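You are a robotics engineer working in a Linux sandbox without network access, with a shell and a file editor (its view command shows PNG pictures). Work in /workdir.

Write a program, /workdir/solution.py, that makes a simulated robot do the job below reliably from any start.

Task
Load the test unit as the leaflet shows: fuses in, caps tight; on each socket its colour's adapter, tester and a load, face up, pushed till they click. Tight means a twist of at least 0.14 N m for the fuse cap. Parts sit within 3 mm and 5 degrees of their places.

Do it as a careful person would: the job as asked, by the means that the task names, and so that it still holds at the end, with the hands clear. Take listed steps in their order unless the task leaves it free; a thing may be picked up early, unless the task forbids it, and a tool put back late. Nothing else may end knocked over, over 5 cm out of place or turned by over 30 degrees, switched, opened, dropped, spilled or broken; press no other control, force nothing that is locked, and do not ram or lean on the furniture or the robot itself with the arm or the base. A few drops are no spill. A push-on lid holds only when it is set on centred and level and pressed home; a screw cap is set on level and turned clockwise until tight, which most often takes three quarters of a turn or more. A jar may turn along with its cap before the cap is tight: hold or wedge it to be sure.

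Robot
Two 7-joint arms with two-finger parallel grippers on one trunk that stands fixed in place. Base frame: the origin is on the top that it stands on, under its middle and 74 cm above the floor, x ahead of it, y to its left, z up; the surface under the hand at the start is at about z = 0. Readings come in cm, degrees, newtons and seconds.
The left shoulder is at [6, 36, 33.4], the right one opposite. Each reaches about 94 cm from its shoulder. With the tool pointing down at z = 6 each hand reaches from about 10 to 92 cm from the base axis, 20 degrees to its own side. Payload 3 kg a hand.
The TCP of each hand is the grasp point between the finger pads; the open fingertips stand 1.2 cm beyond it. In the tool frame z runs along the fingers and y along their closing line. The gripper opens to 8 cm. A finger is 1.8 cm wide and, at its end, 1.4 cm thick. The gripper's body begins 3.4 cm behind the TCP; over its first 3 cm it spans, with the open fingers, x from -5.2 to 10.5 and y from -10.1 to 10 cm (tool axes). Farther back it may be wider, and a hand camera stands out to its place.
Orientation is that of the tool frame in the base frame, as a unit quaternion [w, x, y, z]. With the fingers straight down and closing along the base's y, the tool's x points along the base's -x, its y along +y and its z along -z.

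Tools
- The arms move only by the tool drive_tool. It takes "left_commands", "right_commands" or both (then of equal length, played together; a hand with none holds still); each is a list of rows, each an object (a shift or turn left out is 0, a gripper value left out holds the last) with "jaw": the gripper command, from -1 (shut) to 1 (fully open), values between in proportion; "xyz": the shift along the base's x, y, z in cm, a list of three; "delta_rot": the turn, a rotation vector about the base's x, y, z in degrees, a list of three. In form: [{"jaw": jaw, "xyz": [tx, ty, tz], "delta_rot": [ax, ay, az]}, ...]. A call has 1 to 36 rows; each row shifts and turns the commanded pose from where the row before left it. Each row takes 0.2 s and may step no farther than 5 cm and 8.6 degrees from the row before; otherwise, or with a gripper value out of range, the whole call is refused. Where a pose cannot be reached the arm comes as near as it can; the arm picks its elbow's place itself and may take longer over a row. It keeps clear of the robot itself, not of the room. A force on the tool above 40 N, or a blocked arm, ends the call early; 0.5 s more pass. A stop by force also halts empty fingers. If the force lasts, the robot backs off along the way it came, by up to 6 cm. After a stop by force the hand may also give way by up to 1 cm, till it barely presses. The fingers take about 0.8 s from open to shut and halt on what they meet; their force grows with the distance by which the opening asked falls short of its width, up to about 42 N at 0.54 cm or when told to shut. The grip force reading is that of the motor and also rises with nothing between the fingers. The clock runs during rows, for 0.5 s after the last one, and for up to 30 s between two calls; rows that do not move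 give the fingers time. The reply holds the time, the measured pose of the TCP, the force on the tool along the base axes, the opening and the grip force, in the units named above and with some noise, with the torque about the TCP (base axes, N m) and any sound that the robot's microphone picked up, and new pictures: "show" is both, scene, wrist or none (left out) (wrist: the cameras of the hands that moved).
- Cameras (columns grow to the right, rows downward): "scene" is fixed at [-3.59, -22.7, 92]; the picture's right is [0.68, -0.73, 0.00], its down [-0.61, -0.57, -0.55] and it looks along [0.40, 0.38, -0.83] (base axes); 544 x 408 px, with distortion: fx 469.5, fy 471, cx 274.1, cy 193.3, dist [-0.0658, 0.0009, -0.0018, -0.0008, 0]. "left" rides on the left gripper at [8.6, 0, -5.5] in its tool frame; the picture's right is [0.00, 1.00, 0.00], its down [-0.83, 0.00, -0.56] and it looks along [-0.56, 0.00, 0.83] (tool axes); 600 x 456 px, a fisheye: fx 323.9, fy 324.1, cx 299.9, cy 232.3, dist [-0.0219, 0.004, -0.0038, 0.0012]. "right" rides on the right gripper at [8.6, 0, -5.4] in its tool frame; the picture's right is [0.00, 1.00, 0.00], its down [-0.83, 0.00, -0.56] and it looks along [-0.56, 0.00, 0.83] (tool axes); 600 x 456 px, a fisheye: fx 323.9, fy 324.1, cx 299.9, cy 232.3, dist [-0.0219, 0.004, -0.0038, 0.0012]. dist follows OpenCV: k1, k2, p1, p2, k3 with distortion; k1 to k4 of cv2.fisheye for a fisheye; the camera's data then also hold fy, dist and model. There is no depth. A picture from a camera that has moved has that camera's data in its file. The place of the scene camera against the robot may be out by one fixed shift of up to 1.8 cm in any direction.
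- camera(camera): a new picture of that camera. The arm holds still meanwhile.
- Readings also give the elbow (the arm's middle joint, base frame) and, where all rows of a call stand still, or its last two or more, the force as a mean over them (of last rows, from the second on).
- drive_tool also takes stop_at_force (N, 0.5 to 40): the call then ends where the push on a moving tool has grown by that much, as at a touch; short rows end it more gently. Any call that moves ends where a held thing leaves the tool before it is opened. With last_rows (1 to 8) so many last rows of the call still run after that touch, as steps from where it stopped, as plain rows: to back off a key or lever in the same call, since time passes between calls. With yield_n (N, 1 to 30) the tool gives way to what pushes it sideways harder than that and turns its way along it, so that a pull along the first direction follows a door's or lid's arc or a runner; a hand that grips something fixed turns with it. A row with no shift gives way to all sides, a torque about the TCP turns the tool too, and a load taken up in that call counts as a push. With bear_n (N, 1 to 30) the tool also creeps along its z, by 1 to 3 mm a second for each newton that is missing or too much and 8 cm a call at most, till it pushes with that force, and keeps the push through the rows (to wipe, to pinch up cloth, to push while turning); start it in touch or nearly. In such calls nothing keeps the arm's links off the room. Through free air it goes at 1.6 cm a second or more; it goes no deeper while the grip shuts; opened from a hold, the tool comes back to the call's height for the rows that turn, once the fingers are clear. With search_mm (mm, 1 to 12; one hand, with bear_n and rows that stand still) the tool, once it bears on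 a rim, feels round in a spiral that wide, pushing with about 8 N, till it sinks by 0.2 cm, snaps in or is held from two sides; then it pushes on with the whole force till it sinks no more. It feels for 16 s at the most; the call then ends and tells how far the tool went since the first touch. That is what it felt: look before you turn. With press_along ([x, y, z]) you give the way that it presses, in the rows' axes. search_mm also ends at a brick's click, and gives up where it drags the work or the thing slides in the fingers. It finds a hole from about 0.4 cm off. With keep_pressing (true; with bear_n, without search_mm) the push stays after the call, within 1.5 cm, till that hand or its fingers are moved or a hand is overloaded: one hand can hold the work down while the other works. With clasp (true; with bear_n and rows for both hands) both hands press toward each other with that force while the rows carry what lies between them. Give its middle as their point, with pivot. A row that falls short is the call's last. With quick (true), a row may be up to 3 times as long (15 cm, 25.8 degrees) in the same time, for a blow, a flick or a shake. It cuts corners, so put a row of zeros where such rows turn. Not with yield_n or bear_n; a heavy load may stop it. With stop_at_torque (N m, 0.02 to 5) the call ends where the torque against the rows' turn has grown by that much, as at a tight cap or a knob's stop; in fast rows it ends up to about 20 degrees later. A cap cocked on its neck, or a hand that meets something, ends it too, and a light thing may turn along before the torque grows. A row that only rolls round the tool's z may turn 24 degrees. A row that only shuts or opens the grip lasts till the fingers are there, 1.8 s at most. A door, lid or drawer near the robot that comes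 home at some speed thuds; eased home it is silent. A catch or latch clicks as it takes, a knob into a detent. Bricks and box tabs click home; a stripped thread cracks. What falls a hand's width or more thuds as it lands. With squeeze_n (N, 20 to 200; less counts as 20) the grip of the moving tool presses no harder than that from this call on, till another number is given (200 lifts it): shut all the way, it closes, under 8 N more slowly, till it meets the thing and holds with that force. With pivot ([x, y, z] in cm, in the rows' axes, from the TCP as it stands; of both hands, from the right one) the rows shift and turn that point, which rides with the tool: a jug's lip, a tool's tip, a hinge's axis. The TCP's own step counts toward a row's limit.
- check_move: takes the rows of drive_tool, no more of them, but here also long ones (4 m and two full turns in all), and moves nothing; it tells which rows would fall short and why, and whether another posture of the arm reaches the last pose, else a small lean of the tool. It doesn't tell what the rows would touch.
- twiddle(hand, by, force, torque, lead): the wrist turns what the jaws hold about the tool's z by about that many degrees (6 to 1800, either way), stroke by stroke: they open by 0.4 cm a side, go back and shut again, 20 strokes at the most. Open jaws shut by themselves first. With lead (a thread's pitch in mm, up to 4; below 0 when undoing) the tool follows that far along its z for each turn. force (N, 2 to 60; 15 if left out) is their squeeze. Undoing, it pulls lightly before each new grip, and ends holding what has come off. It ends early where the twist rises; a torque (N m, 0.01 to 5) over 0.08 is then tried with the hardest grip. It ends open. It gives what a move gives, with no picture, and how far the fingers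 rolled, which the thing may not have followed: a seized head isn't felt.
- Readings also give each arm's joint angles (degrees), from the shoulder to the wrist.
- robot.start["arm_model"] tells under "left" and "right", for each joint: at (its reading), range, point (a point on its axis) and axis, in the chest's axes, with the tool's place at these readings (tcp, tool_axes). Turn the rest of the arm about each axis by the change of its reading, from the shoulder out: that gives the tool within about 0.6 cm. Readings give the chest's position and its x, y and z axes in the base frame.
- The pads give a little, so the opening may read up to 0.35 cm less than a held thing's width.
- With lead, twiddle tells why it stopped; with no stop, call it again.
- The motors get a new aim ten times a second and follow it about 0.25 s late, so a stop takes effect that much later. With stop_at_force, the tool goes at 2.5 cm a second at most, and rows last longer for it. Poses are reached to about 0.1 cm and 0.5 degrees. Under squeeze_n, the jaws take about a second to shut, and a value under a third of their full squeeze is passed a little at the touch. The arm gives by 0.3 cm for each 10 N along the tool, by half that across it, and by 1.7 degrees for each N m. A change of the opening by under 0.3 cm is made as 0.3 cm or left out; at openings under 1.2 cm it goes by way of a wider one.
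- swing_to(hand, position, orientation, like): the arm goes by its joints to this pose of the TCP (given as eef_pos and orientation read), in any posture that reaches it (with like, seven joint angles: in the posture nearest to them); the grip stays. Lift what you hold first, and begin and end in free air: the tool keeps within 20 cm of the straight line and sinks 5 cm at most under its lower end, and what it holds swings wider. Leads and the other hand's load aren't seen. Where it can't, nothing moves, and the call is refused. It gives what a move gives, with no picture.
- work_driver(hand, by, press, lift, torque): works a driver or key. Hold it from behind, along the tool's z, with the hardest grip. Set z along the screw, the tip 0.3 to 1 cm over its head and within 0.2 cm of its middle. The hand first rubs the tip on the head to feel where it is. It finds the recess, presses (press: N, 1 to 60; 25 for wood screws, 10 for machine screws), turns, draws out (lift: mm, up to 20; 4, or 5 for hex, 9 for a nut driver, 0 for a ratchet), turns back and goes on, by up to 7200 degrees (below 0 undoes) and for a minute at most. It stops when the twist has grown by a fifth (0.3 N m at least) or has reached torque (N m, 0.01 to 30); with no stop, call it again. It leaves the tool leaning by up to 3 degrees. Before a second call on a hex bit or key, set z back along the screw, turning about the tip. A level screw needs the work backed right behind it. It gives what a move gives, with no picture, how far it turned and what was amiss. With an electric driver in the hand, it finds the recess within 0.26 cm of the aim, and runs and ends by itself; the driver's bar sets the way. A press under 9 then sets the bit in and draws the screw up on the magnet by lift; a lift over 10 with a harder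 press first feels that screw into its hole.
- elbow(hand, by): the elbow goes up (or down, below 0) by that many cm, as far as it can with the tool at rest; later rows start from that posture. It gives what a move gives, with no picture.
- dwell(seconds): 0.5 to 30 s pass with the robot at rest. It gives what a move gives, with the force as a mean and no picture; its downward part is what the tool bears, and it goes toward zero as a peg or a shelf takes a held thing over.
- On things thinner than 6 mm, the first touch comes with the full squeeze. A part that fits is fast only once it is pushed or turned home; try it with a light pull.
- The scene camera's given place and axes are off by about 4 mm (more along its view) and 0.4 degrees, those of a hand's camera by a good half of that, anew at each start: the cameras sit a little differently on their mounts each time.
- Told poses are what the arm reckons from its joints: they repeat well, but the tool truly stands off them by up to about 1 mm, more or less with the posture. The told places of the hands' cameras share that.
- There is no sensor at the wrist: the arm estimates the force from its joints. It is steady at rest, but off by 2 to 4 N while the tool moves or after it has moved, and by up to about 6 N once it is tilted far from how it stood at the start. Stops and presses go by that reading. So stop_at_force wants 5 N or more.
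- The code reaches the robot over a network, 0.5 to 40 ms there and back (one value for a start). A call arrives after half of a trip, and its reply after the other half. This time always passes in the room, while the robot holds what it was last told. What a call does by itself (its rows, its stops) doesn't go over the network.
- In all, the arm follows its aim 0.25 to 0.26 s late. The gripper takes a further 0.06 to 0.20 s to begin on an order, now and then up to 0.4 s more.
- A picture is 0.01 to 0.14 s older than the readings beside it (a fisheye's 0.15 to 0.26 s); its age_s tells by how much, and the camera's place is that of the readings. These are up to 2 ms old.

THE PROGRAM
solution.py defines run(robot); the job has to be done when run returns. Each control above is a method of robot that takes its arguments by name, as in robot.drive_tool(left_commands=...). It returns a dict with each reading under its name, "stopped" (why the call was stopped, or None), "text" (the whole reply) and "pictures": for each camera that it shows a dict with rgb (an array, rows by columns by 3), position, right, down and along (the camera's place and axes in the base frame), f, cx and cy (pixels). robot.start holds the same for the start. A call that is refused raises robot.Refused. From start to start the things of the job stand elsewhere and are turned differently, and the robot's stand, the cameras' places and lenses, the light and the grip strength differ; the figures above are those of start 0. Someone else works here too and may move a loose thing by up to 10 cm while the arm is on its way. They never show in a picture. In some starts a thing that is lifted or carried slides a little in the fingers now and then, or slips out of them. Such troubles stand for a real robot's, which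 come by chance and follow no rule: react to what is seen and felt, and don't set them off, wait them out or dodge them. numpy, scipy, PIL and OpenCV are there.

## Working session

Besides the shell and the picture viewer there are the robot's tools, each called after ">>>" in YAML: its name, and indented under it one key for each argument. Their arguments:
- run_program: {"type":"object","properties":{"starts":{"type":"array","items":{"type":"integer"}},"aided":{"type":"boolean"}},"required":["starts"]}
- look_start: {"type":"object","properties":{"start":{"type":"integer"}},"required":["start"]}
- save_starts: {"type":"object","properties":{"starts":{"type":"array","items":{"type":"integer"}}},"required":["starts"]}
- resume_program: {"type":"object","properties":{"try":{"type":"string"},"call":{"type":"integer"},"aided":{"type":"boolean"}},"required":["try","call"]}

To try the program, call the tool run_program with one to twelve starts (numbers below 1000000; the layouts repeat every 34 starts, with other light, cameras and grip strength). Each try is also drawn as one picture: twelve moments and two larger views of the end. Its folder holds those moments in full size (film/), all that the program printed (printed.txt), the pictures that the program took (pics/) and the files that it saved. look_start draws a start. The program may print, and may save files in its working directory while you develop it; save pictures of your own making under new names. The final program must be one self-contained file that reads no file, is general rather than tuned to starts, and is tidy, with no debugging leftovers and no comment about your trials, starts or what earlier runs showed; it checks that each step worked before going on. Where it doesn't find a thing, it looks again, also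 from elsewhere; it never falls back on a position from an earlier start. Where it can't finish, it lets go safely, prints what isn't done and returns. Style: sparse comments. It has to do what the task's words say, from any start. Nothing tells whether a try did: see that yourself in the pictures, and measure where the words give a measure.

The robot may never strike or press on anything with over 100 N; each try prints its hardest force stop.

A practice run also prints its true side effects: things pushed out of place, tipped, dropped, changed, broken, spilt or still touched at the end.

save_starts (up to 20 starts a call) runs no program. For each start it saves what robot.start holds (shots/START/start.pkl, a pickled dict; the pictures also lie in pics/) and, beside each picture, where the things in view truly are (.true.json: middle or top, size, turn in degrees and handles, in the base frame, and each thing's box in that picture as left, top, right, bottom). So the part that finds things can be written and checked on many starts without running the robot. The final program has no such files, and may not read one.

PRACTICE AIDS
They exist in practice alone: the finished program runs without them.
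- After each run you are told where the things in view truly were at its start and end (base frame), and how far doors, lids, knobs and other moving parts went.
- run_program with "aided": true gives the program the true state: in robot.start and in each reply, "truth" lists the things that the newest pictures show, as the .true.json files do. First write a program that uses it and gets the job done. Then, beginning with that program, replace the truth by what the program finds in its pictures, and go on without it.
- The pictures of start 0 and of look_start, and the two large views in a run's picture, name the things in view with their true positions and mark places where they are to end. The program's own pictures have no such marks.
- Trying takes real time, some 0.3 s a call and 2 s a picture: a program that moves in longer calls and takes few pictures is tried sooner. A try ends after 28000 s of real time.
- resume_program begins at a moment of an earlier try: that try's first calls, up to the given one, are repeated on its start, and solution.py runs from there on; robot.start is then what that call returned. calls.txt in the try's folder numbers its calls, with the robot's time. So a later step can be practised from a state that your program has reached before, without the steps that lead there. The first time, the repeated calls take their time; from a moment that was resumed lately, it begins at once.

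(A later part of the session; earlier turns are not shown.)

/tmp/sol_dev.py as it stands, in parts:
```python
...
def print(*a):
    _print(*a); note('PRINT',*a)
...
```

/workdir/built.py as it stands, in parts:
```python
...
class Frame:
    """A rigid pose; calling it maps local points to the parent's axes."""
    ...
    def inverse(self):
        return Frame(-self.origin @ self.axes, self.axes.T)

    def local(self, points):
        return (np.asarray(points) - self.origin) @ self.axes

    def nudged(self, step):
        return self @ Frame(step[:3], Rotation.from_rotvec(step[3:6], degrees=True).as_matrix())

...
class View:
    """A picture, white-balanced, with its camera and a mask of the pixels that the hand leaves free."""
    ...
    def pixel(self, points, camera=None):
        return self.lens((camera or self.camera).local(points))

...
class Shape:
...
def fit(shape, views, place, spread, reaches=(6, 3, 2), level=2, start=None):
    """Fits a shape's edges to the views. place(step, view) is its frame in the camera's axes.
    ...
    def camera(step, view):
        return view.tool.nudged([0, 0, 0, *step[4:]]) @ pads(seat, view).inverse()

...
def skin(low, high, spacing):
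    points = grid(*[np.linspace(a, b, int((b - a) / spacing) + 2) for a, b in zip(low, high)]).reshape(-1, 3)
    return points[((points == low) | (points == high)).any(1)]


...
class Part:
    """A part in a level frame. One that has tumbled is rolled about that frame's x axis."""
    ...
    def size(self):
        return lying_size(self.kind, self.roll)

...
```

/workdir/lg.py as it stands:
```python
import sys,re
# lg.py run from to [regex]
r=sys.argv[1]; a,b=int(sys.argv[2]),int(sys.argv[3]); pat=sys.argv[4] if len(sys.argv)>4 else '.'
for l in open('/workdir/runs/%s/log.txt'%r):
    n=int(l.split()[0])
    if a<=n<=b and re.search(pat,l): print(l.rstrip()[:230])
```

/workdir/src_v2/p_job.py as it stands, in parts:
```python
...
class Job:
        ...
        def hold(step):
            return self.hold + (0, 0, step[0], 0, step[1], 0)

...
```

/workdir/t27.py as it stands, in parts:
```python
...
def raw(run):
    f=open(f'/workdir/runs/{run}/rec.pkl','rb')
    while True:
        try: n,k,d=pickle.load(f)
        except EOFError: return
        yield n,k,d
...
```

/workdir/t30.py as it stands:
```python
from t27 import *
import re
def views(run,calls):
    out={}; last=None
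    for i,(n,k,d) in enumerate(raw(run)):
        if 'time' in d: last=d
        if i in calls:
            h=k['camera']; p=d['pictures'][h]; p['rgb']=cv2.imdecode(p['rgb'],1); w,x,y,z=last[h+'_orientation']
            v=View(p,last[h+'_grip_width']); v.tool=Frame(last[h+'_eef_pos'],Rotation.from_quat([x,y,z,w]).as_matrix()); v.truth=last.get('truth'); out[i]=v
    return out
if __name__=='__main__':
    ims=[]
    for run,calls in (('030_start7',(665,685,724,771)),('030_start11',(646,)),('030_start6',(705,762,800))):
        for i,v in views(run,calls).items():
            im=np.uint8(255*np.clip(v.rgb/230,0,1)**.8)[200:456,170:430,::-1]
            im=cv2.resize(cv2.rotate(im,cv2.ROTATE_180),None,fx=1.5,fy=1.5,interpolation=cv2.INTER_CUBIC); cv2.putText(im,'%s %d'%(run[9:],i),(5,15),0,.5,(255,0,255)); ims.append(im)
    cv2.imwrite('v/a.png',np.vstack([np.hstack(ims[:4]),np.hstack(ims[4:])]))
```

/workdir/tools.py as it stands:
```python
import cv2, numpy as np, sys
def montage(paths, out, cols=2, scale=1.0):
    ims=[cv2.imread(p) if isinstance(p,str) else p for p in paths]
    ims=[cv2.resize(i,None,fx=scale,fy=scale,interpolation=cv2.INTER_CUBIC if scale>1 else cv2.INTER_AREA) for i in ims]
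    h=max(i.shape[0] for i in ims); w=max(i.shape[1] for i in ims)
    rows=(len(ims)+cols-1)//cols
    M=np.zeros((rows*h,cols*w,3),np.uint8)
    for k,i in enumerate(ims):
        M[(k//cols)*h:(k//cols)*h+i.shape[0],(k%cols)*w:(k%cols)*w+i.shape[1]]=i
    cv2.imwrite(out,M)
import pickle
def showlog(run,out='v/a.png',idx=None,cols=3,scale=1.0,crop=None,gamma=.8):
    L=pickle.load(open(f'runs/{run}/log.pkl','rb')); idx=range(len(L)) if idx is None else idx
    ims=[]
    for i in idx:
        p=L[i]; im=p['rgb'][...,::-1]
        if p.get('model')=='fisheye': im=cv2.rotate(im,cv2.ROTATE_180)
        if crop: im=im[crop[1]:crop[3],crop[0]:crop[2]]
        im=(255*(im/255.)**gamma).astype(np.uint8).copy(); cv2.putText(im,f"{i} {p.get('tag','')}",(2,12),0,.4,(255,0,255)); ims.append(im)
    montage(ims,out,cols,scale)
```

```bash
cd /workdir && ls runs | sed 's/_.*//' | uniq -c | tail -14 | tr '\n' ' '; df -h /workdir | tail -1; cat > t70.py <<'E'
from t30 import *
import os,re
out=[]
for run in sorted(os.path.basename(p) for p in glob.glob('runs/04[0-35]_start*')):
    T=open(f'runs/{run}/log.txt').readlines(); E=[]
    for i,l in enumerate(T):
        if ' hand [' in l:
            p=[x for x in T[:i] if ' pick ' in x][-1]; s=[x for x in T[:i] if ' shut ' in x][-1]
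            rest=list(itertools.takewhile(lambda x:' sight ' not in x and ' put ' not in x,T[i+1:]))
            name=re.search(r'pick (.*?) \[',p)[1].split(); hold=np.array(re.findall(r'\[(.*?)\]',p)[1].split(),float); hold[[0,2]]=np.array(s.split()[4:6],float)
            E.append(dict(run=run,a=int(s.split()[0])+1,b=int(l.split()[0]),kind=name[-1],colour=name[0] if len(name)>1 else None,hold=hold,hand=l.split(' ',3)[3].strip(),probes=sum('probe' in x for x in rest),snap=any('snap' in x for x in rest),pull=any('pull' in x for x in rest),pushes=sum(' at ' in x for x in rest)))
    if not E: continue
    last=None; W={c for e in E for c in(e['a'],e['b'])}; V={}
    for i,(n,k,d) in enumerate(raw(run)):
        if 'time' in d: last=d
        if i in W and n=='camera':
            h=k['camera']; w,x,y,z=last[h+'_orientation']; V[i]=(d['pictures'][h],last[h+'_grip_width'],Frame(last[h+'_eef_pos'],Rotation.from_quat([x,y,z,w]).as_matrix()),last.get('truth'))
    for e in E:
        key={'adapter':'power','tester':'usb','load':'load'}[e['kind']]
        if e['a'] not in V: continue
        for c in 'ab':
            p,w,tool,tr=V[e[c]]; t=[t for t in tr or [] if key in t['name'] and np.linalg.norm(t['centre']-tool.origin)<2.5]
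            e['t'+c]=t and (t[0]['tilt'],np.round(tool.local(t[0]['centre']),2)); e['v'+c]=(p,w,tool)
        out.append(e)
pickle.dump(out,open('det/hand.pkl','wb')); print(len(out))
for k in('adapter','tester','load'):
    S=[e for e in out if e['kind']==k]
    print(k,len(S),collections.Counter((e['ta'][0],e['tb'][0]) for e in S if e['ta'] and e['tb']),collections.Counter(e['probes'] for e in S))
for e in out:
    if e['pull'] or e['pushes']>1 or (e['tb'] and abs(e['tb'][0]-90)>1): print(e['run'][1:],e['b'],e['kind'],e['hold'][[0,2,4]],e['hand'],e['ta'] and e['ta'][0],e['tb'] and e['tb'][0],e['probes'],e['pushes'],e['snap'],e['pull'])
E
python3 t70.py
```

```text
      1 032       1 033       2 034       1 035      12 036       1 037       2 038       2 039       4 040      12 041      12 042      12 043       3 044      12 045 /dev/vda        252G   13G   69G  16% /
592
adapter 197 Counter({(90, 90): 148, (90, 91): 3, (90, 89): 2}) Counter({1: 132, 2: 48, 7: 6, 3: 4, 6: 2, 0: 2, 19: 2, 4: 1})
tester 193 Counter({(90, 90): 135, (90, 89): 12, (90, 91): 2, (90, 59): 1, (90, 85): 1}) Counter({1: 158, 2: 16, 3: 7, 19: 3, 6: 3, 5: 2, 9: 1, 13: 1, 15: 1, 0: 1})
load 202 Counter({(90, 90): 145, (90, 89): 4, (90, 91): 2, (90, 86): 1, (90, 87): 1}) Counter({1: 151, 2: 16, 3: 9, 19: 9, 0: 6, 5: 3, 17: 1, 4: 1, 10: 1, 13: 1, 11: 1, 7: 1, 16: 1, 8: 1})
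41_start33 1201 load [-2.32  0.58 15.  ] [0 0] 0.83 90 90 5 2 True False
42_start41 595 adapter [-3.29  0.49  0.  ] [0 0] 0.53 90 90 1 2 False True
42_start41 855 load [-2.38  0.53  0.  ] [1 0] 0.51 [] [] 13 2 True False
42_start41 1055 load [-2.42  0.53  0.  ] [0 0] 0.60 90 90 7 2 True False
43_start99 745 load [-2.39  1.01  0.  ] [-7 0] 0.48 90 86 0 0 False False
45_start85 688 tester [-3.39  0.64  0.  ] [0 0] 0.36 90 90 15 2 False True
45_start85 854 tester [-3.41  1.19  0.  ] [-7 25] 0.15 90 59 0 0 False False
45_start89 878 load [-2.35  0.53  8.  ] [0 0] 0.67 [] [] 8 2 False True
45_start91 681 tester [-3.5   0.58  0.  ] [1 0] 0.35 90 85 19 0 False False
45_start93 730 load [-2.44  0.61 15.  ] [0 0] 0.52 [] [] 2 2 False True
45_start93 791 load [-2.35  0.65 15.  ] [-3 0] 0.62 90 87 2 2 False True
```

```bash
cd /workdir && cat > t71.py <<'E'
from t30 import *
D=[e for e in pickle.load(open('det/hand.pkl','rb')) if (e['probes']>=4 or e['pull']) and e['run']!='043_start70']
for run in sorted({e['run'] for e in D}):
    R={i:d for i,(n,k,d) in enumerate(raw(run)) if any(e['run']==run and 0<i-e['b']<6 for e in D)}
    T=open(f'runs/{run}/log.txt').readlines()
    for e in D:
        if e['run']!=run: continue
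        d=R[e['b']+3]; h=min(('left','right'),key=lambda s:d[s+'_eef_pos'][2]); y=d[h+'_eef_pos'][1]
        C=sorted([t for t in d.get('truth') or [] if t['name'][:4] in('load','usb ','powe') and abs(t['centre'][1]-y)<1 and t['centre'][2]>2.5],key=lambda t:t['centre'][0])
        y0=round((y-1.25)/2.5)*2.5+1.25
        P=[l for l in T if 'probe' in l and e['b']<int(l.split()[0])<=e['b']+2+2*e['probes']]
        print(run[1:],e['b'],e['kind'],e['hold'][4],e['hand'],'n',e['probes'],'S' if e['snap'] else '-',' '.join('%s(%.1f %+.2f %.1f %d %d)'%(t['name'][:1],t['centre'][0],t['centre'][1]-y0,t['centre'][2],t['tilt'],t['yaw']+90) for t in C[:2]),re.findall(r'\[.*?\]',P[0])[1],''.join(re.findall(r'\[.*?\]',P[-1])))
E
python3 t71.py
```

```text
41_start15 1013 load 35.0 [0 0] 0.67 n 17 S l(31.3 -0.05 3.2 90 0) [0.16 -0.05 -0.09] [0 -0.29][0.51 -0.02 -0.33]
41_start26 917 load 0.0 [0 0] 0.57 n 4 S  [0.11 0.04 -0.04] [0.12 -0.07][0.58 0.15 -0.1]
41_start27 805 tester 35.0 [0 0] 0.76 n 19 - u(36.5 +0.15 3.6 105 0) p(43.3 +0.05 3.2 90 0) [-0.03 0.05 -0.04] [-0.25 0.15][-0 -0.29 0.1]
41_start29 597 adapter 0.0 [1 0] 0.55 n 7 S p(41.5 +0.05 3.2 90 0) [-0.01 -0.02 -0.07] [-0.12 0.07][0.69 -0.1 -0.02]
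41_start29 1209 load 15.0 [0 0] 0.87 n 10 S l(31.4 +0.05 3.2 90 0) [0.03 -0.02 -0.05] [0.12 -0.22][0.5 0.08 -0.25]
41_start33 1076 load 15.0 [0 0] 0.82 n 19 - l(31.2 +0.75 3.1 90 -4) u(37.6 +0.35 2.9 92 -4) [0.17 -0.04 0.01] [-0.25 0.15][0.2 -0.22 0.1]
41_start33 1201 load 15.0 [0 0] 0.83 n 5 S l(31.4 -0.15 3.0 90 0) u(37.6 -0.05 2.9 93 0) [0.02 -0.05 -0.06] [0 -0.14][0.43 0.02 -0.23]
41_start4 776 tester 0.0 [0 0] 0.49 n 6 S u(36.3 +0.15 3.2 90 0) p(43.3 +0.05 3.2 90 0) [0.19 -0.04 -0] [-0.12 -0.07][0.52 -0.11 -0.08]
42_start38 499 adapter 8.0 [0 0] 0.36 n 6 S p(41.5 +0.05 3.2 90 0) [-0.03 -0.04 -0.06] [-0.12 -0.07][0.56 -0.09 -0.03]
42_start41 595 adapter 0.0 [0 0] 0.53 n 1 - p(41.5 -0.05 3.2 90 -1) [0.69 0 0.12] [0 0][0.69 0 0.12]
42_start41 855 load 0.0 [1 0] 0.51 n 13 S u(37.7 +0.05 3.1 91 0) p(43.3 +0.05 3.2 90 0) [0.04 0.05 -0.05] [-0.13 0.22][0.46 -0.06 0.23]
42_start41 1000 load 15.0 [0 0] 0.55 n 11 S l(31.5 +0.05 3.2 90 0) [-0.03 0.03 -0.05] [-0.13 -0.22][0.45 -0.12 -0.28]
42_start41 1055 load 0.0 [0 0] 0.60 n 7 S l(31.4 +0.15 2.9 86 0) u(37.7 +0.05 3.1 91 0) [0.07 -0.05 -0.01] [-0.12 0.07][0.33 -0.18 0.04]
42_start42 810 load 15.0 [0 0] 0.60 n 16 S l(31.5 -0.25 3.1 90 0) u(37.7 -0.05 3.1 91 0) [-0.02 -0.01 -0.02] [0.25 -0.14][0.43 0.26 -0.18]
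42_start43 655 tester 0.0 [0 0] 0.24 n 5 S u(36.3 +0.15 3.2 90 1) p(43.3 +0.05 3.2 90 0) [0.19 0.05 -0.03] [0 -0.14][0.29 -0.05 -0.12]
42_start44 674 load 0.0 [0 0] 0.70 n 5 S u(37.7 -0.05 3.2 90 0) p(43.3 +0.05 3.2 90 0) [0.12 0.01 -0.01] [0 -0.14][0.54 -0.02 -0.22]
42_start45 613 tester 8.0 [0 0] 0.59 n 5 S  [0.26 0 -0.06] [0 -0.14][0.31 -0.07 -0.16]
42_start50 523 adapter 0.0 [0 0] 0.39 n 7 S p(41.5 +0.15 3.3 90 0) [-0.14 0.02 -0.02] [-0.12 0.07][0.67 -0.11 -0.03]
42_start50 694 tester 25.0 [0 0] 0.46 n 6 S u(36.3 +0.15 3.1 89 0) p(43.3 +0.05 3.2 90 0) [0.22 -0.02 -0.07] [-0.12 -0.07][0.6 -0.17 -0.12]
42_start50 761 tester 8.0 [0 0] 0.39 n 6 S u(36.2 +0.05 3.1 87 -1) p(43.3 +0.05 3.2 90 0) [0.15 0.04 -0.06] [-0.12 -0.07][0.57 -0.09 0]
42_start57 533 adapter 8.0 [0 0] 0.56 n 7 S p(41.6 +0.05 3.2 90 0) [-0.03 0.05 -0.02] [-0.12 0.07][0.71 -0.03 0.03]
42_start57 621 adapter 8.0 [0 0] 0.66 n 19 -  [-0.02 -0.03 0.02] [-0.25 0.15][-0.19 -0.3 0.17]
42_start58 538 tester 25.0 [0 0] 0.77 n 9 S u(36.2 -0.25 3.2 90 0) p(43.3 -0.05 3.2 90 0) [0.17 0.04 -0.04] [0.25 0][0.48 0.28 -0.07]
42_start65 501 adapter 8.0 [0 0] 0.50 n 7 S p(41.5 +0.15 3.2 90 0) [0.04 -0.07 0.01] [-0.12 0.07][0.69 -0.1 0.01]
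43_start71 493 adapter 0.0 [0 0] 0.59 n 19 - p(41.4 -0.05 3.3 90 0) [0.12 0.03 -0.05] [-0.25 0.15][-0.04 -0.18 0.07]
43_start81 558 adapter 0.0 [0 0] 0.52 n 7 S p(41.5 +0.15 3.1 90 1) [-0.1 0.01 -0.06] [-0.12 0.07][0.7 -0.14 0.04]
43_start81 592 adapter 8.0 [0 0] 0.44 n 6 S p(41.5 +0.15 3.2 90 0) [-0 -0.06 -0.03] [-0.12 -0.07][0.54 -0.15 -0.06]
43_start99 579 tester 0.0 [0 0] 0.45 n 19 - u(36.2 +0.05 2.9 83 0) p(43.3 +0.05 3.2 90 0) [0.18 -0.02 -0.04] [-0.25 0.15][0.19 -0.19 0.09]
45_start83 707 tester 35.0 [-2 0] 0.52 n 13 S u(36.2 +0.05 2.9 89 0) p(43.3 +0.05 3.2 90 0) [0.23 -0.03 -0.01] [-0.13 0.22][0.59 -0.11 0.15]
45_start84 504 adapter 0.0 [0 0] 0.45 n 7 S p(41.5 +0.05 3.2 90 0) [0.01 -0.02 -0.02] [-0.12 0.07][0.62 -0.11 0.02]
45_start85 688 tester 0.0 [0 0] 0.36 n 15 - u(36.2 +0.05 3.0 85 0) p(43.3 +0.05 3.2 90 0) [0.22 -0 -0.06] [0.25 0.15][0.28 0.2 0.1]
45_start86 675 load 8.0 [0 0] 0.66 n 5 S l(31.4 +0.15 3.3 90 0) [0.08 0.01 0.01] [0 -0.14][0.54 0.02 -0.23]
45_start88 608 adapter 0.0 [0 0] 0.51 n 4 S p(41.5 +0.05 3.2 90 0) [0.05 0.02 -0.06] [0.12 -0.07][0.71 0 -0.09]
45_start89 878 load 8.0 [0 0] 0.67 n 8 -  [0.04 0 -0.11] [0.12 0.22][0.42 0.12 0.25]
45_start91 681 tester 0.0 [1 0] 0.35 n 19 - u(36.3 -0.15 3.0 85 0) p(43.3 -0.05 3.2 90 0) [0.16 0.01 -0.09] [-0.25 0.15][0.13 -0.2 0.16]
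45_start93 730 load 15.0 [0 0] 0.52 n 2 - u(37.7 -0.05 3.2 90 0) p(43.3 -0.05 3.2 90 0) [0 0.03 0.01] [0 0.14][0.44 0.03 0.13]
45_start93 791 load 15.0 [-3 0] 0.62 n 2 - l(31.3 -0.05 3.1 87 0) u(37.7 -0.05 3.2 90 0) [0.22 0.05 -0.03] [0 0.14][0.53 0.09 0.04]
```

```bash
cd /workdir && python3 lg.py 045_start85 688 1022 | cut -c1-130 | grep -v "probe\|face\|sight\|shut\|stock" | awk 'NR<8 || /load|seen|hand/' | tail -48; python3 lg.py 042_start41 595 610 | cut -c1-120; python3 - <<'E'
from ld import *
for e in pickle.load(open('det/hand.pkl','rb')):
    if e['ta'] and e['tb'] and (abs(e['tb'][0]-90)>1 or np.linalg.norm(e['tb'][1]-e['ta'][1])>.17): print(e['run'],e['b'],e['kind'],e['hold'][4],e['hand'],e['tb'][0],e['tb'][1]-e['ta'][1])
E
```

```text
688 942 below 0.98 [-0.12 -0.01 0.01] -0.04
688 942 hand [0 0] 0.36
721 987 at green tester [-0.89 0.19 0.07] None
722 989 at green tester [-0.62 0.19 -0.03] None
723 990 pull [0.54 0.24 0.06]
727 993 seen 0.10 [-0.34 -0.05 -0]
727 993 PRINT green channel, tester: the green tester is not in its place
758 1035 hand [0 0] 0.32
769 1048 seen 0.83 [-0.11 -0.05 -0]
794 1079 hand [0 0] 0.46
806 1094 seen 0.92 [-0.14 0.01 0.03]
831 1127 hand [0 0] 0.67
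843 1143 seen 0.99 [-0.09 -0.03 0.02]
854 1156 hand [-7 25] 0.15
872 1179 hand [0 0] 0.40
882 1191 seen 0.91 [-0.15 -0.02 0.02]
882 1191 pick load [-1.83 -33.04] 2.37 [-2.4 0 0.67 0 25 0] 4.30 True 0
893 1209 hand [0 0] 0.69
900 1220 at load [-0.11 -0.04 -0.08] snap
905 1224 seen 0.82 [-0.23 0.06 0.01]
905 1224 pick load [-4.83 -19.31] 3.10 [-2.4 0 1 0 0 0] 4.30 True 0
916 1239 hand [0 0] 0.63
921 1247 at load [0.06 -0.13 -0.17] snap
926 1251 seen 0.84 [-0.27 -0.02 -0.02]
926 1251 pick load [-29.77 19.72] 7.53 [-1.4 0 0.5 -90 0 0] 6.70 False 90
937 1281 put load [-3 -22.5] 0.01
941 1286 pick load [-5 -22.5] 2.86 [-1.4 0 0.5 90 -25 0] 6.70 True 90
946 1297 PRINT green channel, load: the load is not where it was
965 1316 pick load [-4.95 -22.91] 7.71 [-2.4 0 1 0 15 0] 4.30 True 0
976 1348 hand [0 0] 0.75
981 1356 at load [0.01 -0.04 -0.15] snap
986 1360 seen 1.00 [-0.26 0.03 0.01]
986 1360 pick load [-27.53 -14.75] 9.09 [-1 0 1.3 0 60 0] 4.30 False 0
996 1380 put load [-8.5 -24.23] -59.99
1000 1386 pick load [-9.5 -22.5] 1.53 [-2.4 0 0.59 0 15 0] 4.30 True 0
1011 1400 hand [0 0] 0.62
1016 1408 at load [-0.11 -0.13 -0.22] snap
1021 1412 seen 0.99 [-0.3 0.05 -0]
1022 1414 PRINT The test unit is loaded.
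595 880 sight 0.73 [-0.13 -0.11 -0.01] 0.17
595 880 hand [0 0] 0.53
599 886 probe yellow adapter [0 0] [0.69 0 0.12] None
600 889 at yellow adapter [-0.86 -0.02 0.1] None
601 891 at yellow adapter [-0.62 -0.01 0.02] None
602 892 pull [0.98 -0.01 0.01]
606 895 sight 0.77 [-0.05 -0.05 -0.03] -0.09
606 895 seen 0.32 [-0.11 0.06 -0.01]
606 895 PRINT yellow channel, adapter: the yellow adapter is not in its place
041_start6 1013 load 0.0 [-20 0] 0.44 89 [ 0.07 -0.03  0.63]
042_start44 610 tester 35.0 [0 0] 0.61 90 [ 0.07 -0.12  0.1 ]
043_start81 787 load 15.0 [-1 0] 0.61 90 [-0.14  0.16 -0.01]
043_start99 745 load 0.0 [-7 0] 0.48 86 [0.12 0.   0.25]
045_start83 707 tester 35.0 [-2 0] 0.52 89 [-0.05  0.03  0.22]
045_start85 854 tester 0.0 [-7 25] 0.15 59 [ 0.4  -0.06  0.81]
045_start91 681 tester 0.0 [1 0] 0.35 85 [0.11 0.11 0.2 ]
045_start93 791 load 15.0 [-3 0] 0.62 87 [-0.01  0.01  0.12]
```

```bash
cd /workdir && cat > t72.py <<'E'
from ld import *
D=pickle.load(open('det/hand.pkl','rb'))
def V(t):
    p,w,tool=t; p=dict(p,rgb=cv2.imdecode(p['rgb'],1)); v=View(p,w); v.tool=tool; return v
if __name__=='__main__':
  ims=[]
  for run,b in(('045_start93',791),('045_start91',681),('045_start83',707),('042_start41',595)):
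    e=[e for e in D if e['run']==run and e['b']==b][0]; col=[]
    for c in 'ab':
        v=V(e['v'+c]); im=np.uint8(255*np.clip(v.rgb/230,0,1)**.8)[250:456,200:400,::-1]
        col.append(cv2.resize(cv2.rotate(im,cv2.ROTATE_180),None,fx=1.5,fy=1.5,interpolation=cv2.INTER_CUBIC))
    ims.append(np.vstack(col))
  cv2.imwrite('v/a.png',np.hstack(ims))
E
python3 t72.py
```

```text
(no output)
```

View /workdir/v/a.png

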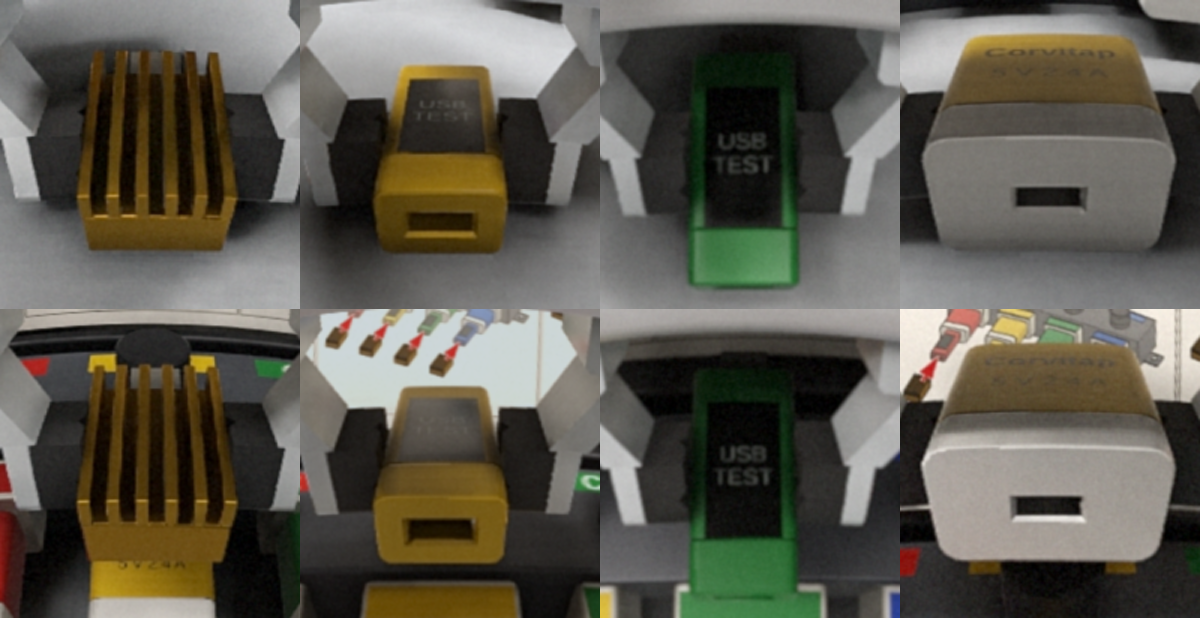

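```bash
cd /workdir && cat > t73.py <<'E'
from t72 import *
def seat(part,view,held,spread,reaches):
    step,sup=fit(part.shape,[view],lambda step,view:view.camera.inverse()@view.tool@held.nudged(step),spread,reaches)
    return step,sup
R=[]
for e in D:
    part=Part(e['kind'],e['colour'],Frame()); hold=e['hold'].copy(); hold[[1,3,5]]=0
    held=Frame.tool(hold).inverse(); a,b=V(e['va']),V(e['vb'])
    s0,u0=seat(part,a,held,(.2,.2,.2,1,1,1),(10,6,4,3,2)); h=held.nudged(s0)
    sp=(.1,.05,.15,.3,4,1)
    s1,u1=seat(part,a,h,sp,(4,3,2)); s2,u2=seat(part,b,h,sp,(10,6,4,3,2))
    d=h.nudged(s1).inverse()@h.nudged(s2)
    tip=d((part.nose,0,0))-(part.nose,0,0); pitch=s2[4]-s1[4]
    R.append((e['kind'],tip,pitch,u1,u2,e['run'],e['b'],e['hand'],e['tb'] and e['tb'][0],e['probes'],e['snap']))
pickle.dump(R,open('det/seat.pkl','wb'))
for k in('adapter','tester','load'):
    S=[r for r in R if r[0]==k]
    print(k,np.percentile([[*r[1],r[2],r[3],r[4]] for r in S],[5,50,95],axis=0).T.round(2).tolist())
for r in R:
    if abs(r[1][2])>.1 or abs(r[2])>1.5 or (r[8] and abs(r[8]-90)>1): print(r[0],r[1],'%.1f %.2f %.2f'%r[2:5],*r[5:])
E
time python3 t73.py | cut -c1-150 | head -60
```

```text
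adapter [[-0.09, -0.01, 0.13], [-0.06, 0.0, 0.05], [-0.09, 0.01, 0.08], [-0.65, -0.05, 0.67], [0.42, 0.86, 0.95], [0.42, 0.83, 0.93]]
tester [[-0.09, -0.02, 0.04], [-0.06, -0.0, 0.06], [-0.1, -0.01, 0.05], [-0.73, 0.23, 0.9], [0.42, 0.91, 0.98], [0.48, 0.86, 0.97]]
load [[-0.1, -0.01, 0.06], [-0.04, -0.0, 0.03], [-0.21, 0.01, 0.09], [-2.38, 0.21, 4.95], [0.31, 0.85, 0.99], [0.41, 0.79, 0.97]]
load [-0.03 -0.01  0.04] -1.5 0.82 0.66 041_start15 992 [0 0] 0.58 [] 1 True
load [-0.24 -0.03  0.09] 1.6 0.60 0.64 041_start15 1013 [0 0] 0.67 90 17 True
adapter [-0.18  0.04  0.46] -2.5 0.44 0.36 041_start27 492 [0 0] 0.60 91 1 True
adapter [-0.01 -0.01 -0.34] 7.7 0.34 0.38 041_start27 660 [0 0] 0.68 90 1 True
load [ 0.03  0.03 -0.12] 1.7 0.58 0.46 041_start27 1185 [0 0] 0.83 90 1 True
load [-0.07  0.02  0.03] -4.6 0.74 0.53 041_start27 1207 [1 0] 0.58 90 1 True
tester [ 0.01 -0.    0.36] -2.5 0.23 0.38 041_start29 915 [0 0] 0.49 90 1 True
load [ 0.03  0.01 -0.16] 5.1 0.33 0.44 041_start29 973 [0 0] 0.75 90 1 True
load [ 0.04 -0.04  0.08] -3.2 0.80 0.63 041_start30 917 [0 0] 0.72 90 1 True
load [-0.02  0.02  0.11] -1.5 0.99 0.83 041_start31 781 [0 0] 0.71 90 1 True
load [-0.   -0.01 -0.02] 1.7 0.93 0.58 041_start6 978 [1 0] 0.69 [] 1 True
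load [0.   0.   0.03] 5.1 0.82 0.11 041_start6 1013 [-20 0] 0.44 89 0 False
adapter [ 0.14 -0.12  0.34] -0.9 0.39 0.91 041_start7 745 [0 0] 0.40 [] 3 True
load [-0.04 -0.    0.18] -5.7 0.86 0.64 041_start7 928 [0 0] 0.50 90 1 True
adapter [-0.01 -0.04  0.13] -1.0 0.74 0.78 042_start38 499 [0 0] 0.36 90 6 True
load [-0.04 -0.01  0.09] -2.3 0.82 0.63 042_start38 804 [1 0] 0.55 90 1 True
adapter [0.2  0.   0.02] -2.2 0.43 0.35 042_start41 711 [-11 5] 0.14 [] 0 False
load [-0.05 -0.    0.08] -2.9 0.81 0.66 042_start41 1055 [0 0] 0.60 90 7 True
adapter [ 0.26  0.03 -0.26] 3.4 0.52 0.93 042_start42 522 [0 0] 0.67 90 2 True
tester [ 0.11  0.02 -0.21] 5.5 0.43 0.77 042_start42 712 [0 0] 0.59 [] 1 True
tester [0.08 0.02 0.14] -1.4 0.44 0.56 042_start42 747 [0 0] 0.47 90 3 True
load [ 0.18 -0.03  0.09] 4.5 0.23 0.78 042_start42 772 [-6 0] 0.58 [] 0 False
load [ 0.07  0.01 -0.04] 4.1 0.32 0.24 042_start42 789 [0 0] 0.73 [] 1 True
load [ 0.02  0.01 -0.16] 4.8 0.33 0.33 042_start42 810 [0 0] 0.60 90 16 True
load [-0.01 -0.04 -0.11] 4.1 0.44 0.65 042_start42 929 [0 0] 0.70 90 1 True
load [-0.01  0.02 -0.34] 3.0 0.80 0.72 042_start43 720 [-9 0] 0.34 [] 0 False
load [-0.04  0.01  0.09] -2.6 0.81 0.61 042_start43 738 [3 0] 0.57 [] 1 True
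load [-0.11  0.01  0.15] -4.7 0.85 0.67 042_start43 826 [0 0] 0.55 90 3 True
load [-0.01 -0.03 -0.11] 2.3 0.96 0.76 042_start50 814 [0 0] 0.57 90 1 True
load [-0.03 -0.01 -0.05] 2.2 0.70 0.65 042_start50 836 [0 0] 0.52 90 1 True
load [ 0.    0.01 -0.07] 1.8 0.97 0.70 042_start57 812 [0 0] 0.76 [] 1 True
tester [0.12 0.01 0.01] -3.6 0.88 0.75 042_start58 575 [0 0] 0.81 90 3 True
adapter [-0.44  0.06  0.2 ] 1.4 0.58 0.91 042_start60 645 [0 0] 0.56 90 1 True
adapter [-0.37  0.05  0.14] -0.8 0.59 0.90 042_start60 680 [0 0] 0.68 90 1 True
tester [-0.17  0.06  0.16] -3.9 0.75 0.80 042_start60 723 [0 0] 0.48 [] 1 True
load [-0.1  -0.04 -0.02] -1.6 0.85 0.80 042_start65 820 [0 0] 0.55 [] 1 True
load [ 0.05  0.   -0.25] 7.5 0.30 0.62 043_start70 762 [0 0] 0.68 90 19 False
load [ 0.06 -0.02 -0.19] 4.6 0.31 0.57 043_start70 821 [1 0] 0.65 90 19 False
load [ 0.06 -0.02 -0.23] 6.4 0.31 0.54 043_start70 880 [1 0] 0.66 90 19 False
load [ 0.04 -0.02 -0.29] 7.5 0.31 0.41 043_start70 940 [0 0] 0.66 90 19 False
load [ 0.05 -0.02 -0.29] 9.0 0.31 0.39 043_start70 999 [1 0] 0.68 90 19 False
load [ 0.06 -0.03 -0.21] 6.8 0.33 0.42 043_start70 1058 [1 0] 0.67 90 19 False
load [ 0.06 -0.03 -0.27] 7.7 0.30 0.61 043_start70 1117 [0 0] 0.67 90 19 False
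load [ 0.05 -0.02 -0.21] 6.0 0.36 0.41 043_start70 1176 [-5 0] 0.63 90 0 False
load [ 0.05 -0.02 -0.3 ] 8.3 0.31 0.30 043_start70 1193 [0 0] 0.67 90 19 False
load [-0.08 -0.    0.05] -2.6 0.63 0.55 043_start71 915 [-2 0] 0.54 90 1 True
adapter [-0.08  0.01 -0.44] 4.0 0.86 0.87 043_start80 621 [-6 0] 0.26 [] 0 False
load [-0.04 -0.02  0.11] -2.9 0.83 0.66 043_start80 783 [0 0] 0.59 90 1 True
load [-0.07  0.02  0.03] -2.9 0.56 0.62 043_start80 853 [0 0] 0.70 90 1 True
load [-0.06 -0.01  0.12] -0.2 0.87 0.93 043_start92 778 [0 0] 0.82 90 2 True
load [-0.12 -0.01 -0.35] 3.1 0.88 0.91 043_start99 745 [-7 0] 0.48 86 0 False
adapter [-0.09 -0.12 -0.47] 1.5 0.32 0.90 045_start79 591 [0 0] 0.71 [] 2 True
tester [-0.    0.08 -0.57] 1.8 0.49 0.93 045_start79 637 [0 0] 0.64 [] 1 True
load [-0.1   0.04 -0.26] -1.5 0.57 0.80 045_start79 700 [0 0] 0.72 [] 1 True
tester [-0.02  0.03 -0.34] 0.3 0.89 0.70 045_start83 707 [-2 0] 0.52 89 13 True
adapter [ 0.26  0.07 -0.45] 1.7 0.53 0.66 045_start85 514 [0 0] 0.48 90 1 True
adapter [-0.04 -0.02 -0.27] -2.0 0.25 0.55 045_start85 645 [0 0] 0.61 90 1 True
real	0m48.048s
user	0m43.:00s
sys	0m4.152s
```

```bash
cd /workdir && cat > t74.py <<'E'
from t72 import *
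def feat(v):
    L=np.log(v.rgb+25); out=[]
    for im,k in((L.sum(2),1),(L[...,0]-L[...,2],6),(2*L[...,1]-L[...,0]-L[...,2],4)):
        s=np.dstack([cv2.Sobel(im,-1,1,0),cv2.Sobel(im,-1,0,1)])*k
        out.append(s/np.sqrt((s**2).sum(2,keepdims=True)+1))
    return out
def shifts(e,a,b,mode):
    part=Part(e['kind'],e['colour'],Frame()); hold=e['hold'].copy(); hold[[1,3,5]]=0
    P=skin(*part.size,.4); res=[]
    fa,fb=feat(a),feat(b)
    for sel,grow in(((P[:,0]>-1.8)&(P[:,2]>part.size[1][2]-.01),mode[0]),(P[:,0]<-2.5,-3)):
        body=b.tool(Frame.tool(hold).local(P[sel]))
        mask=cv2.fillConvexPoly(np.zeros_like(b.free),cv2.convexHull(np.int32(b.pixel(body))),1)
        mask=(cv2.dilate if grow>0 else cv2.erode)(mask,np.ones((2*abs(grow)+1,1 if grow>0 else 7)))
        mask=(mask&(b.free==2))[30:-30,30:-30]
        m=sum(cv2.matchTemplate(fb[c][150:,100:500],(fa[c][30:-30,30:-30]*mask[...,None])[150:,100:440],cv2.TM_CCORR) for c in mode[1])
        s=np.subtract(np.unravel_index(m.argmax(),m.shape),30); res.append((s,m[29:32,29:32].max()/m.max()))
    return res
if __name__=='__main__':
  R=[]
  for e in D:
    a,b=V(e['va']),V(e['vb'])
    R.append((e['kind'],[shifts(e,a,b,m) for m in((3,(0,)),(3,(0,1,2)))],e['run'],e['b'],e['hand'],e['tb'] and e['tb'][0],e['probes'],e['snap']))
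  for r in R:
    if max(np.hypot(*s) for m in r[1] for s,_ in m)>2.3 or (r[5] and abs(r[5]-90)>1): print(r[0],' | '.join(' '.join('%s%.2f'%x for x in m) for m in r[1]),*r[2:])
E
time python3 t74.py | cut -c1-150 | head -60
```

```text
load [-11  25]0.67 [0 0]1.00 | [-1  0]1.00 [0 0]1.00 041_start26 795 [0 0] 0.75 90 1 True
load [1 8]0.23 [0 0]1.00 | [0 0]1.00 [0 0]1.00 041_start26 917 [0 0] 0.57 [] 4 True
adapter [0 0]1.00 [0 0]1.00 | [14  5]1.00 [0 0]1.00 041_start27 559 [0 0] 0.64 90 1 True
tester [7 1]0.97 [0 0]1.00 | [0 0]1.00 [0 0]1.00 041_start27 769 [0 0] 0.62 90 1 True
load [0 0]1.00 [-6  0]1.00 | [-1  0]1.00 [0 0]1.00 041_start27 1185 [0 0] 0.83 90 1 True
load [-7  0]0.90 [1 0]1.00 | [-1  0]1.00 [1 0]1.00 041_start27 1207 [1 0] 0.58 90 1 True
load [-16  24]0.61 [0 0]1.00 | [0 0]1.00 [0 0]1.00 041_start28 1127 [0 0] 0.55 [] 3 True
tester [11  3]0.86 [0 0]1.00 | [0 0]1.00 [0 0]1.00 041_start29 915 [0 0] 0.49 90 1 True
load [0 0]1.00 [-7  0]0.98 | [0 0]1.00 [0 0]1.00 041_start29 973 [0 0] 0.75 90 1 True
load [-1  0]1.00 [-7  0]0.96 | [0 0]1.00 [0 0]1.00 041_start29 1047 [0 0] 0.86 90 1 True
load [-4  0]0.92 [0 0]1.00 | [-1  0]1.00 [0 0]1.00 041_start30 1064 [0 0] 0.84 90 1 True
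tester [-22 -24]0.95 [14 -6]0.46 | [0 0]1.00 [-1 -1]1.00 041_start31 759 [0 0] 0.18 [] 1 True
load [-1  0]1.00 [-5  0]0.94 | [-1  0]1.00 [0 0]1.00 041_start31 781 [0 0] 0.71 90 1 True
tester [ 8 -6]-0.97 [0 0]1.00 | [0 1]1.00 [0 0]1.00 041_start32 759 [0 0] 0.36 [] 1 True
load [-13 -22]0.40 [0 0]1.00 | [0 0]1.00 [0 0]1.00 041_start33 1018 [-1 0] 0.51 [] 1 True
load [ 0 15]0.96 [0 0]1.00 | [0 0]1.00 [0 0]1.00 041_start4 861 [0 0] 0.54 90 1 True
adapter [3 6]0.85 [0 0]1.00 | [0 0]1.00 [0 0]1.00 041_start6 713 [0 0] 0.59 90 1 True
tester [-20  20]0.81 [0 0]1.00 | [0 0]1.00 [0 0]1.00 041_start6 776 [0 0] 0.42 90 1 True
load [-15  23]-0.19 [0 0]1.00 | [-2  0]0.96 [0 0]1.00 041_start6 899 [0 0] 0.62 90 2 True
load [-30   8]0.19 [-20   0]0.61 | [-18   0]0.06 [-24   0]0.53 041_start6 1013 [-20 0] 0.44 89 0 False
adapter [0 0]1.00 [-8 -2]0.86 | [0 0]1.00 [ 0 -1]1.00 041_start7 513 [0 0] 0.39 90 1 True
tester [0 0]1.00 [0 3]0.99 | [0 0]1.00 [0 0]1.00 041_start7 865 [0 0] 0.38 90 1 True
tester [-11   2]0.59 [0 0]1.00 | [-1  0]1.00 [0 0]1.00 041_start7 886 [0 0] 0.38 [] 1 True
load [-3  0]0.97 [1 0]1.00 | [-1  0]1.00 [0 0]1.00 041_start7 907 [0 0] 0.45 [] 1 True
load [1 0]1.00 [0 0]1.00 | [-15   0]0.99 [0 0]1.00 041_start7 949 [0 0] 0.58 90 2 True
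tester [-15   0]0.74 [0 0]1.00 | [-20   0]0.82 [0 0]1.00 042_start38 649 [0 0] 0.52 90 1 True
tester [18  0]0.90 [0 0]1.00 | [1 1]1.00 [0 0]1.00 042_start38 672 [0 0] 0.41 90 1 True
load [-1  0]1.00 [ 0 18]1.00 | [-1  0]1.00 [0 0]1.00 042_start38 839 [0 0] 0.61 90 1 True
adapter [-18  10]-0.07 [-10  16]-0.23 | [-18  -7]0.10 [-9 30]-0.25 042_start41 711 [-11 5] 0.14 [] 0 False
tester [12  3]0.75 [1 1]1.00 | [0 0]1.00 [0 0]1.00 042_start41 795 [0 0] 0.43 [] 2 True
tester [-9 -1]0.90 [0 3]0.94 | [1 0]1.00 [0 1]1.00 042_start41 834 [0 0] 0.31 90 1 True
load [0 0]1.00 [-3  0]0.99 | [0 0]1.00 [-2  0]0.99 042_start41 930 [0 0] 0.66 90 1 True
load [0 0]1.00 [-6  0]0.91 | [0 0]1.00 [0 0]1.00 042_start41 1000 [0 0] 0.55 90 11 True
tester [ 8 -1]0.37 [0 0]1.00 | [1 0]1.00 [0 0]1.00 042_start42 676 [0 0] 0.39 90 1 True
tester [0 0]1.00 [-28 -11]0.71 | [0 0]1.00 [0 0]1.00 042_start42 712 [0 0] 0.59 [] 1 True
load [-7  0]0.78 [0 0]1.00 | [-7  0]0.84 [0 0]1.00 042_start42 772 [-6 0] 0.58 [] 0 False
tester [7 4]0.92 [0 0]1.00 | [0 0]1.00 [0 0]1.00 042_start43 655 [0 0] 0.24 90 5 True
tester [-3  0]0.93 [0 0]1.00 | [-3  0]0.94 [0 0]1.00 042_start43 698 [0 0] 0.69 90 1 True
load [-12   0]0.09 [-1  0]1.00 | [-9  0]0.65 [-4  0]0.99 042_start43 720 [-9 0] 0.34 [] 0 False
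load [2 0]1.00 [4 0]0.84 | [1 0]1.00 [3 0]0.99 042_start43 738 [3 0] 0.57 [] 1 True
tester [3 0]0.68 [0 0]1.00 | [-11   0]0.51 [0 0]1.00 042_start45 613 [0 0] 0.59 [] 5 True
load [-28   0]0.88 [-2 17]0.98 | [-30   0]0.93 [-5  0]0.98 042_start45 707 [-3 0] 0.62 90 1 True
tester [-21 -23]0.95 [0 0]1.00 | [0 0]1.00 [0 0]1.00 042_start57 744 [0 0] 0.47 90 1 True
tester [ 8 -1]0.95 [0 0]1.00 | [0 0]1.00 [0 0]1.00 042_start57 767 [0 0] 0.57 [] 1 True
load [0 0]1.00 [8 0]0.95 | [0 0]1.00 [4 0]0.95 042_start57 791 [0 0] 0.72 90 1 True
load [0 0]1.00 [-2  0]0.99 | [0 0]1.00 [-4  0]0.98 042_start57 833 [-2 0] 0.56 90 1 True
tester [-16   2]0.80 [ 0 -1]1.00 | [-1  0]1.00 [0 0]1.00 042_start58 615 [0 0] 0.70 90 1 True
load [-4  0]0.84 [1 0]1.00 | [0 0]1.00 [0 0]1.00 042_start58 636 [0 0] 0.59 [] 3 True
load [-1  0]1.00 [-6  0]0.98 | [0 0]1.00 [-1  0]1.00 042_start58 699 [0 0] 0.65 90 3 True
load [-11  25]0.42 [0 0]1.00 | [0 0]1.00 [0 0]1.00 042_start60 822 [0 0] 0.73 90 1 True
load [-14  23]-0.25 [0 0]1.00 | [1 0]1.00 [0 0]1.00 042_start60 897 [0 0] 0.64 [] 1 True
load [0 0]1.00 [-4  0]0.99 | [0 0]1.00 [-6  0]0.96 042_start62 715 [0 0] 0.58 90 1 True
load [-6 13]0.99 [0 0]1.00 | [-2  0]0.99 [0 0]1.00 042_start62 796 [0 0] 0.68 90 1 True
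load [-11  25]0.62 [0 0]1.00 | [-1  0]1.00 [0 0]1.00 042_start65 820 [0 0] 0.55 [] 1 True
load [1 0]1.00 [2 0]1.00 | [0 0]1.00 [3 0]0.99 043_start68 825 [1 0] 0.67 90 1 True
load [3 0]0.97 [2 0]0.95 | [0 0]1.00 [1 0]1.00 043_start68 861 [2 0] 0.68 [] 1 True
tester [ 0 -1]1.00 [-6  1]0.99 | [0 0]1.00 [0 1]1.00 043_start69 667 [0 0] 0.34 [] 2 True
load [-1  0]1.00 [5 0]0.80 | [-1  0]1.00 [4 0]0.92 043_start69 692 [0 0] 0.73 90 1 True
load [1 0]1.00 [-6  0]0.99 | [0 0]1.00 [1 0]1.00 043_start69 748 [1 0] 0.75 90 1 True
tester [3 0]0.95 [0 0]1.00 | [-1  0]1.00 [0 0]1.00 043_start70 599 [0 0] 0.61 [] 1 True/workdir/t74.py:18: RuntimeWarning: invalid value encountered in scalar divide
  s=np.subtract(np.unravel_index(m.argmax(),m.shape),30); res.append((s,m[29:32,29:32].max()/m.max()))

real	3m8.824s
user	3m2.057s
sys	0m6.580s
```

```bash
cd /workdir && cat > t75.py <<'E'
from t74 import *
R=[]
for e in D:
    a,b=V(e['va']),V(e['vb'])
    R.append((e['kind'],shifts(e,a,b,(3,(0,1,2))),e['run'],e['b'],e['hand'],e['tb'] and e['tb'][0],e['probes'],e['snap']))
for r in R:
    if not min(q for s,q in r[1])>.93 or (r[5] and abs(r[5]-90)>1): print(r[0],' '.join('%s%.2f'%x for x in r[1]),*r[2:])
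E
time python3 t75.py 2>&1 | cut -c1-150 | head -50
```

```text
/workdir/t74.py:18: RuntimeWarning: invalid value encountered in scalar divide
  s=np.subtract(np.unravel_index(m.argmax(),m.shape),30); res.append((s,m[29:32,29:32].max()/m.max()))
load [-18   0]0.06 [-24   0]0.53 041_start6 1013 [-20 0] 0.44 89 0 False
tester [-20   0]0.82 [0 0]1.00 042_start38 649 [0 0] 0.52 90 1 True
adapter [-18  -7]0.10 [-9 30]-0.25 042_start41 711 [-11 5] 0.14 [] 0 False
load [-7  0]0.84 [0 0]1.00 042_start42 772 [-6 0] 0.58 [] 0 False
load [-9  0]0.65 [-4  0]0.99 042_start43 720 [-9 0] 0.34 [] 0 False
tester [-11   0]0.51 [0 0]1.00 042_start45 613 [0 0] 0.59 [] 5 True
load [-1  0]1.00 [4 0]0.92 043_start69 692 [0 0] 0.73 90 1 True
adapter [-5  0]-0.01 [1 0]1.00 043_start80 621 [-6 0] 0.26 [] 0 False
load [-7  0]0.51 [-2  0]0.98 043_start99 745 [-7 0] 0.48 86 0 False
tester [-11   0]0.59 [0 0]1.00 045_start79 637 [0 0] 0.64 [] 1 True
tester [-5  0]0.66 [-2  0]0.98 045_start83 707 [-2 0] 0.52 89 13 True
load [ 2 14]0.93 [0 0]1.00 045_start83 773 [0 0] 0.40 [] 1 True
adapter [ 0 -5]0.93 [0 0]1.00 045_start85 514 [0 0] 0.48 90 1 True
tester [-23  30]0.19 [22 -2]0.65 045_start85 854 [-7 25] 0.15 59 0 False
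adapter [-30 -30]nan [0 1]1.00 045_start86 475 [0 0] 0.50 90 1 True
adapter [-30 -30]nan [0 0]1.00 045_start89 533 [0 0] 0.49 90 2 True
tester [-7  1]-0.09 [1 0]1.00 045_start91 681 [1 0] 0.35 85 19 False
adapter [-30 -30]nan [ 0 -1]1.00 045_start93 521 [0 0] 0.52 [] 1 True
load [-4  0]0.92 [0 0]1.00 045_start93 730 [0 0] 0.52 [] 2 False
load [-5  0]0.84 [2 0]0.96 045_start93 791 [-3 0] 0.62 87 2 False
real	2m14.064s
user	2m6.845s
sys	0m7.074s
```

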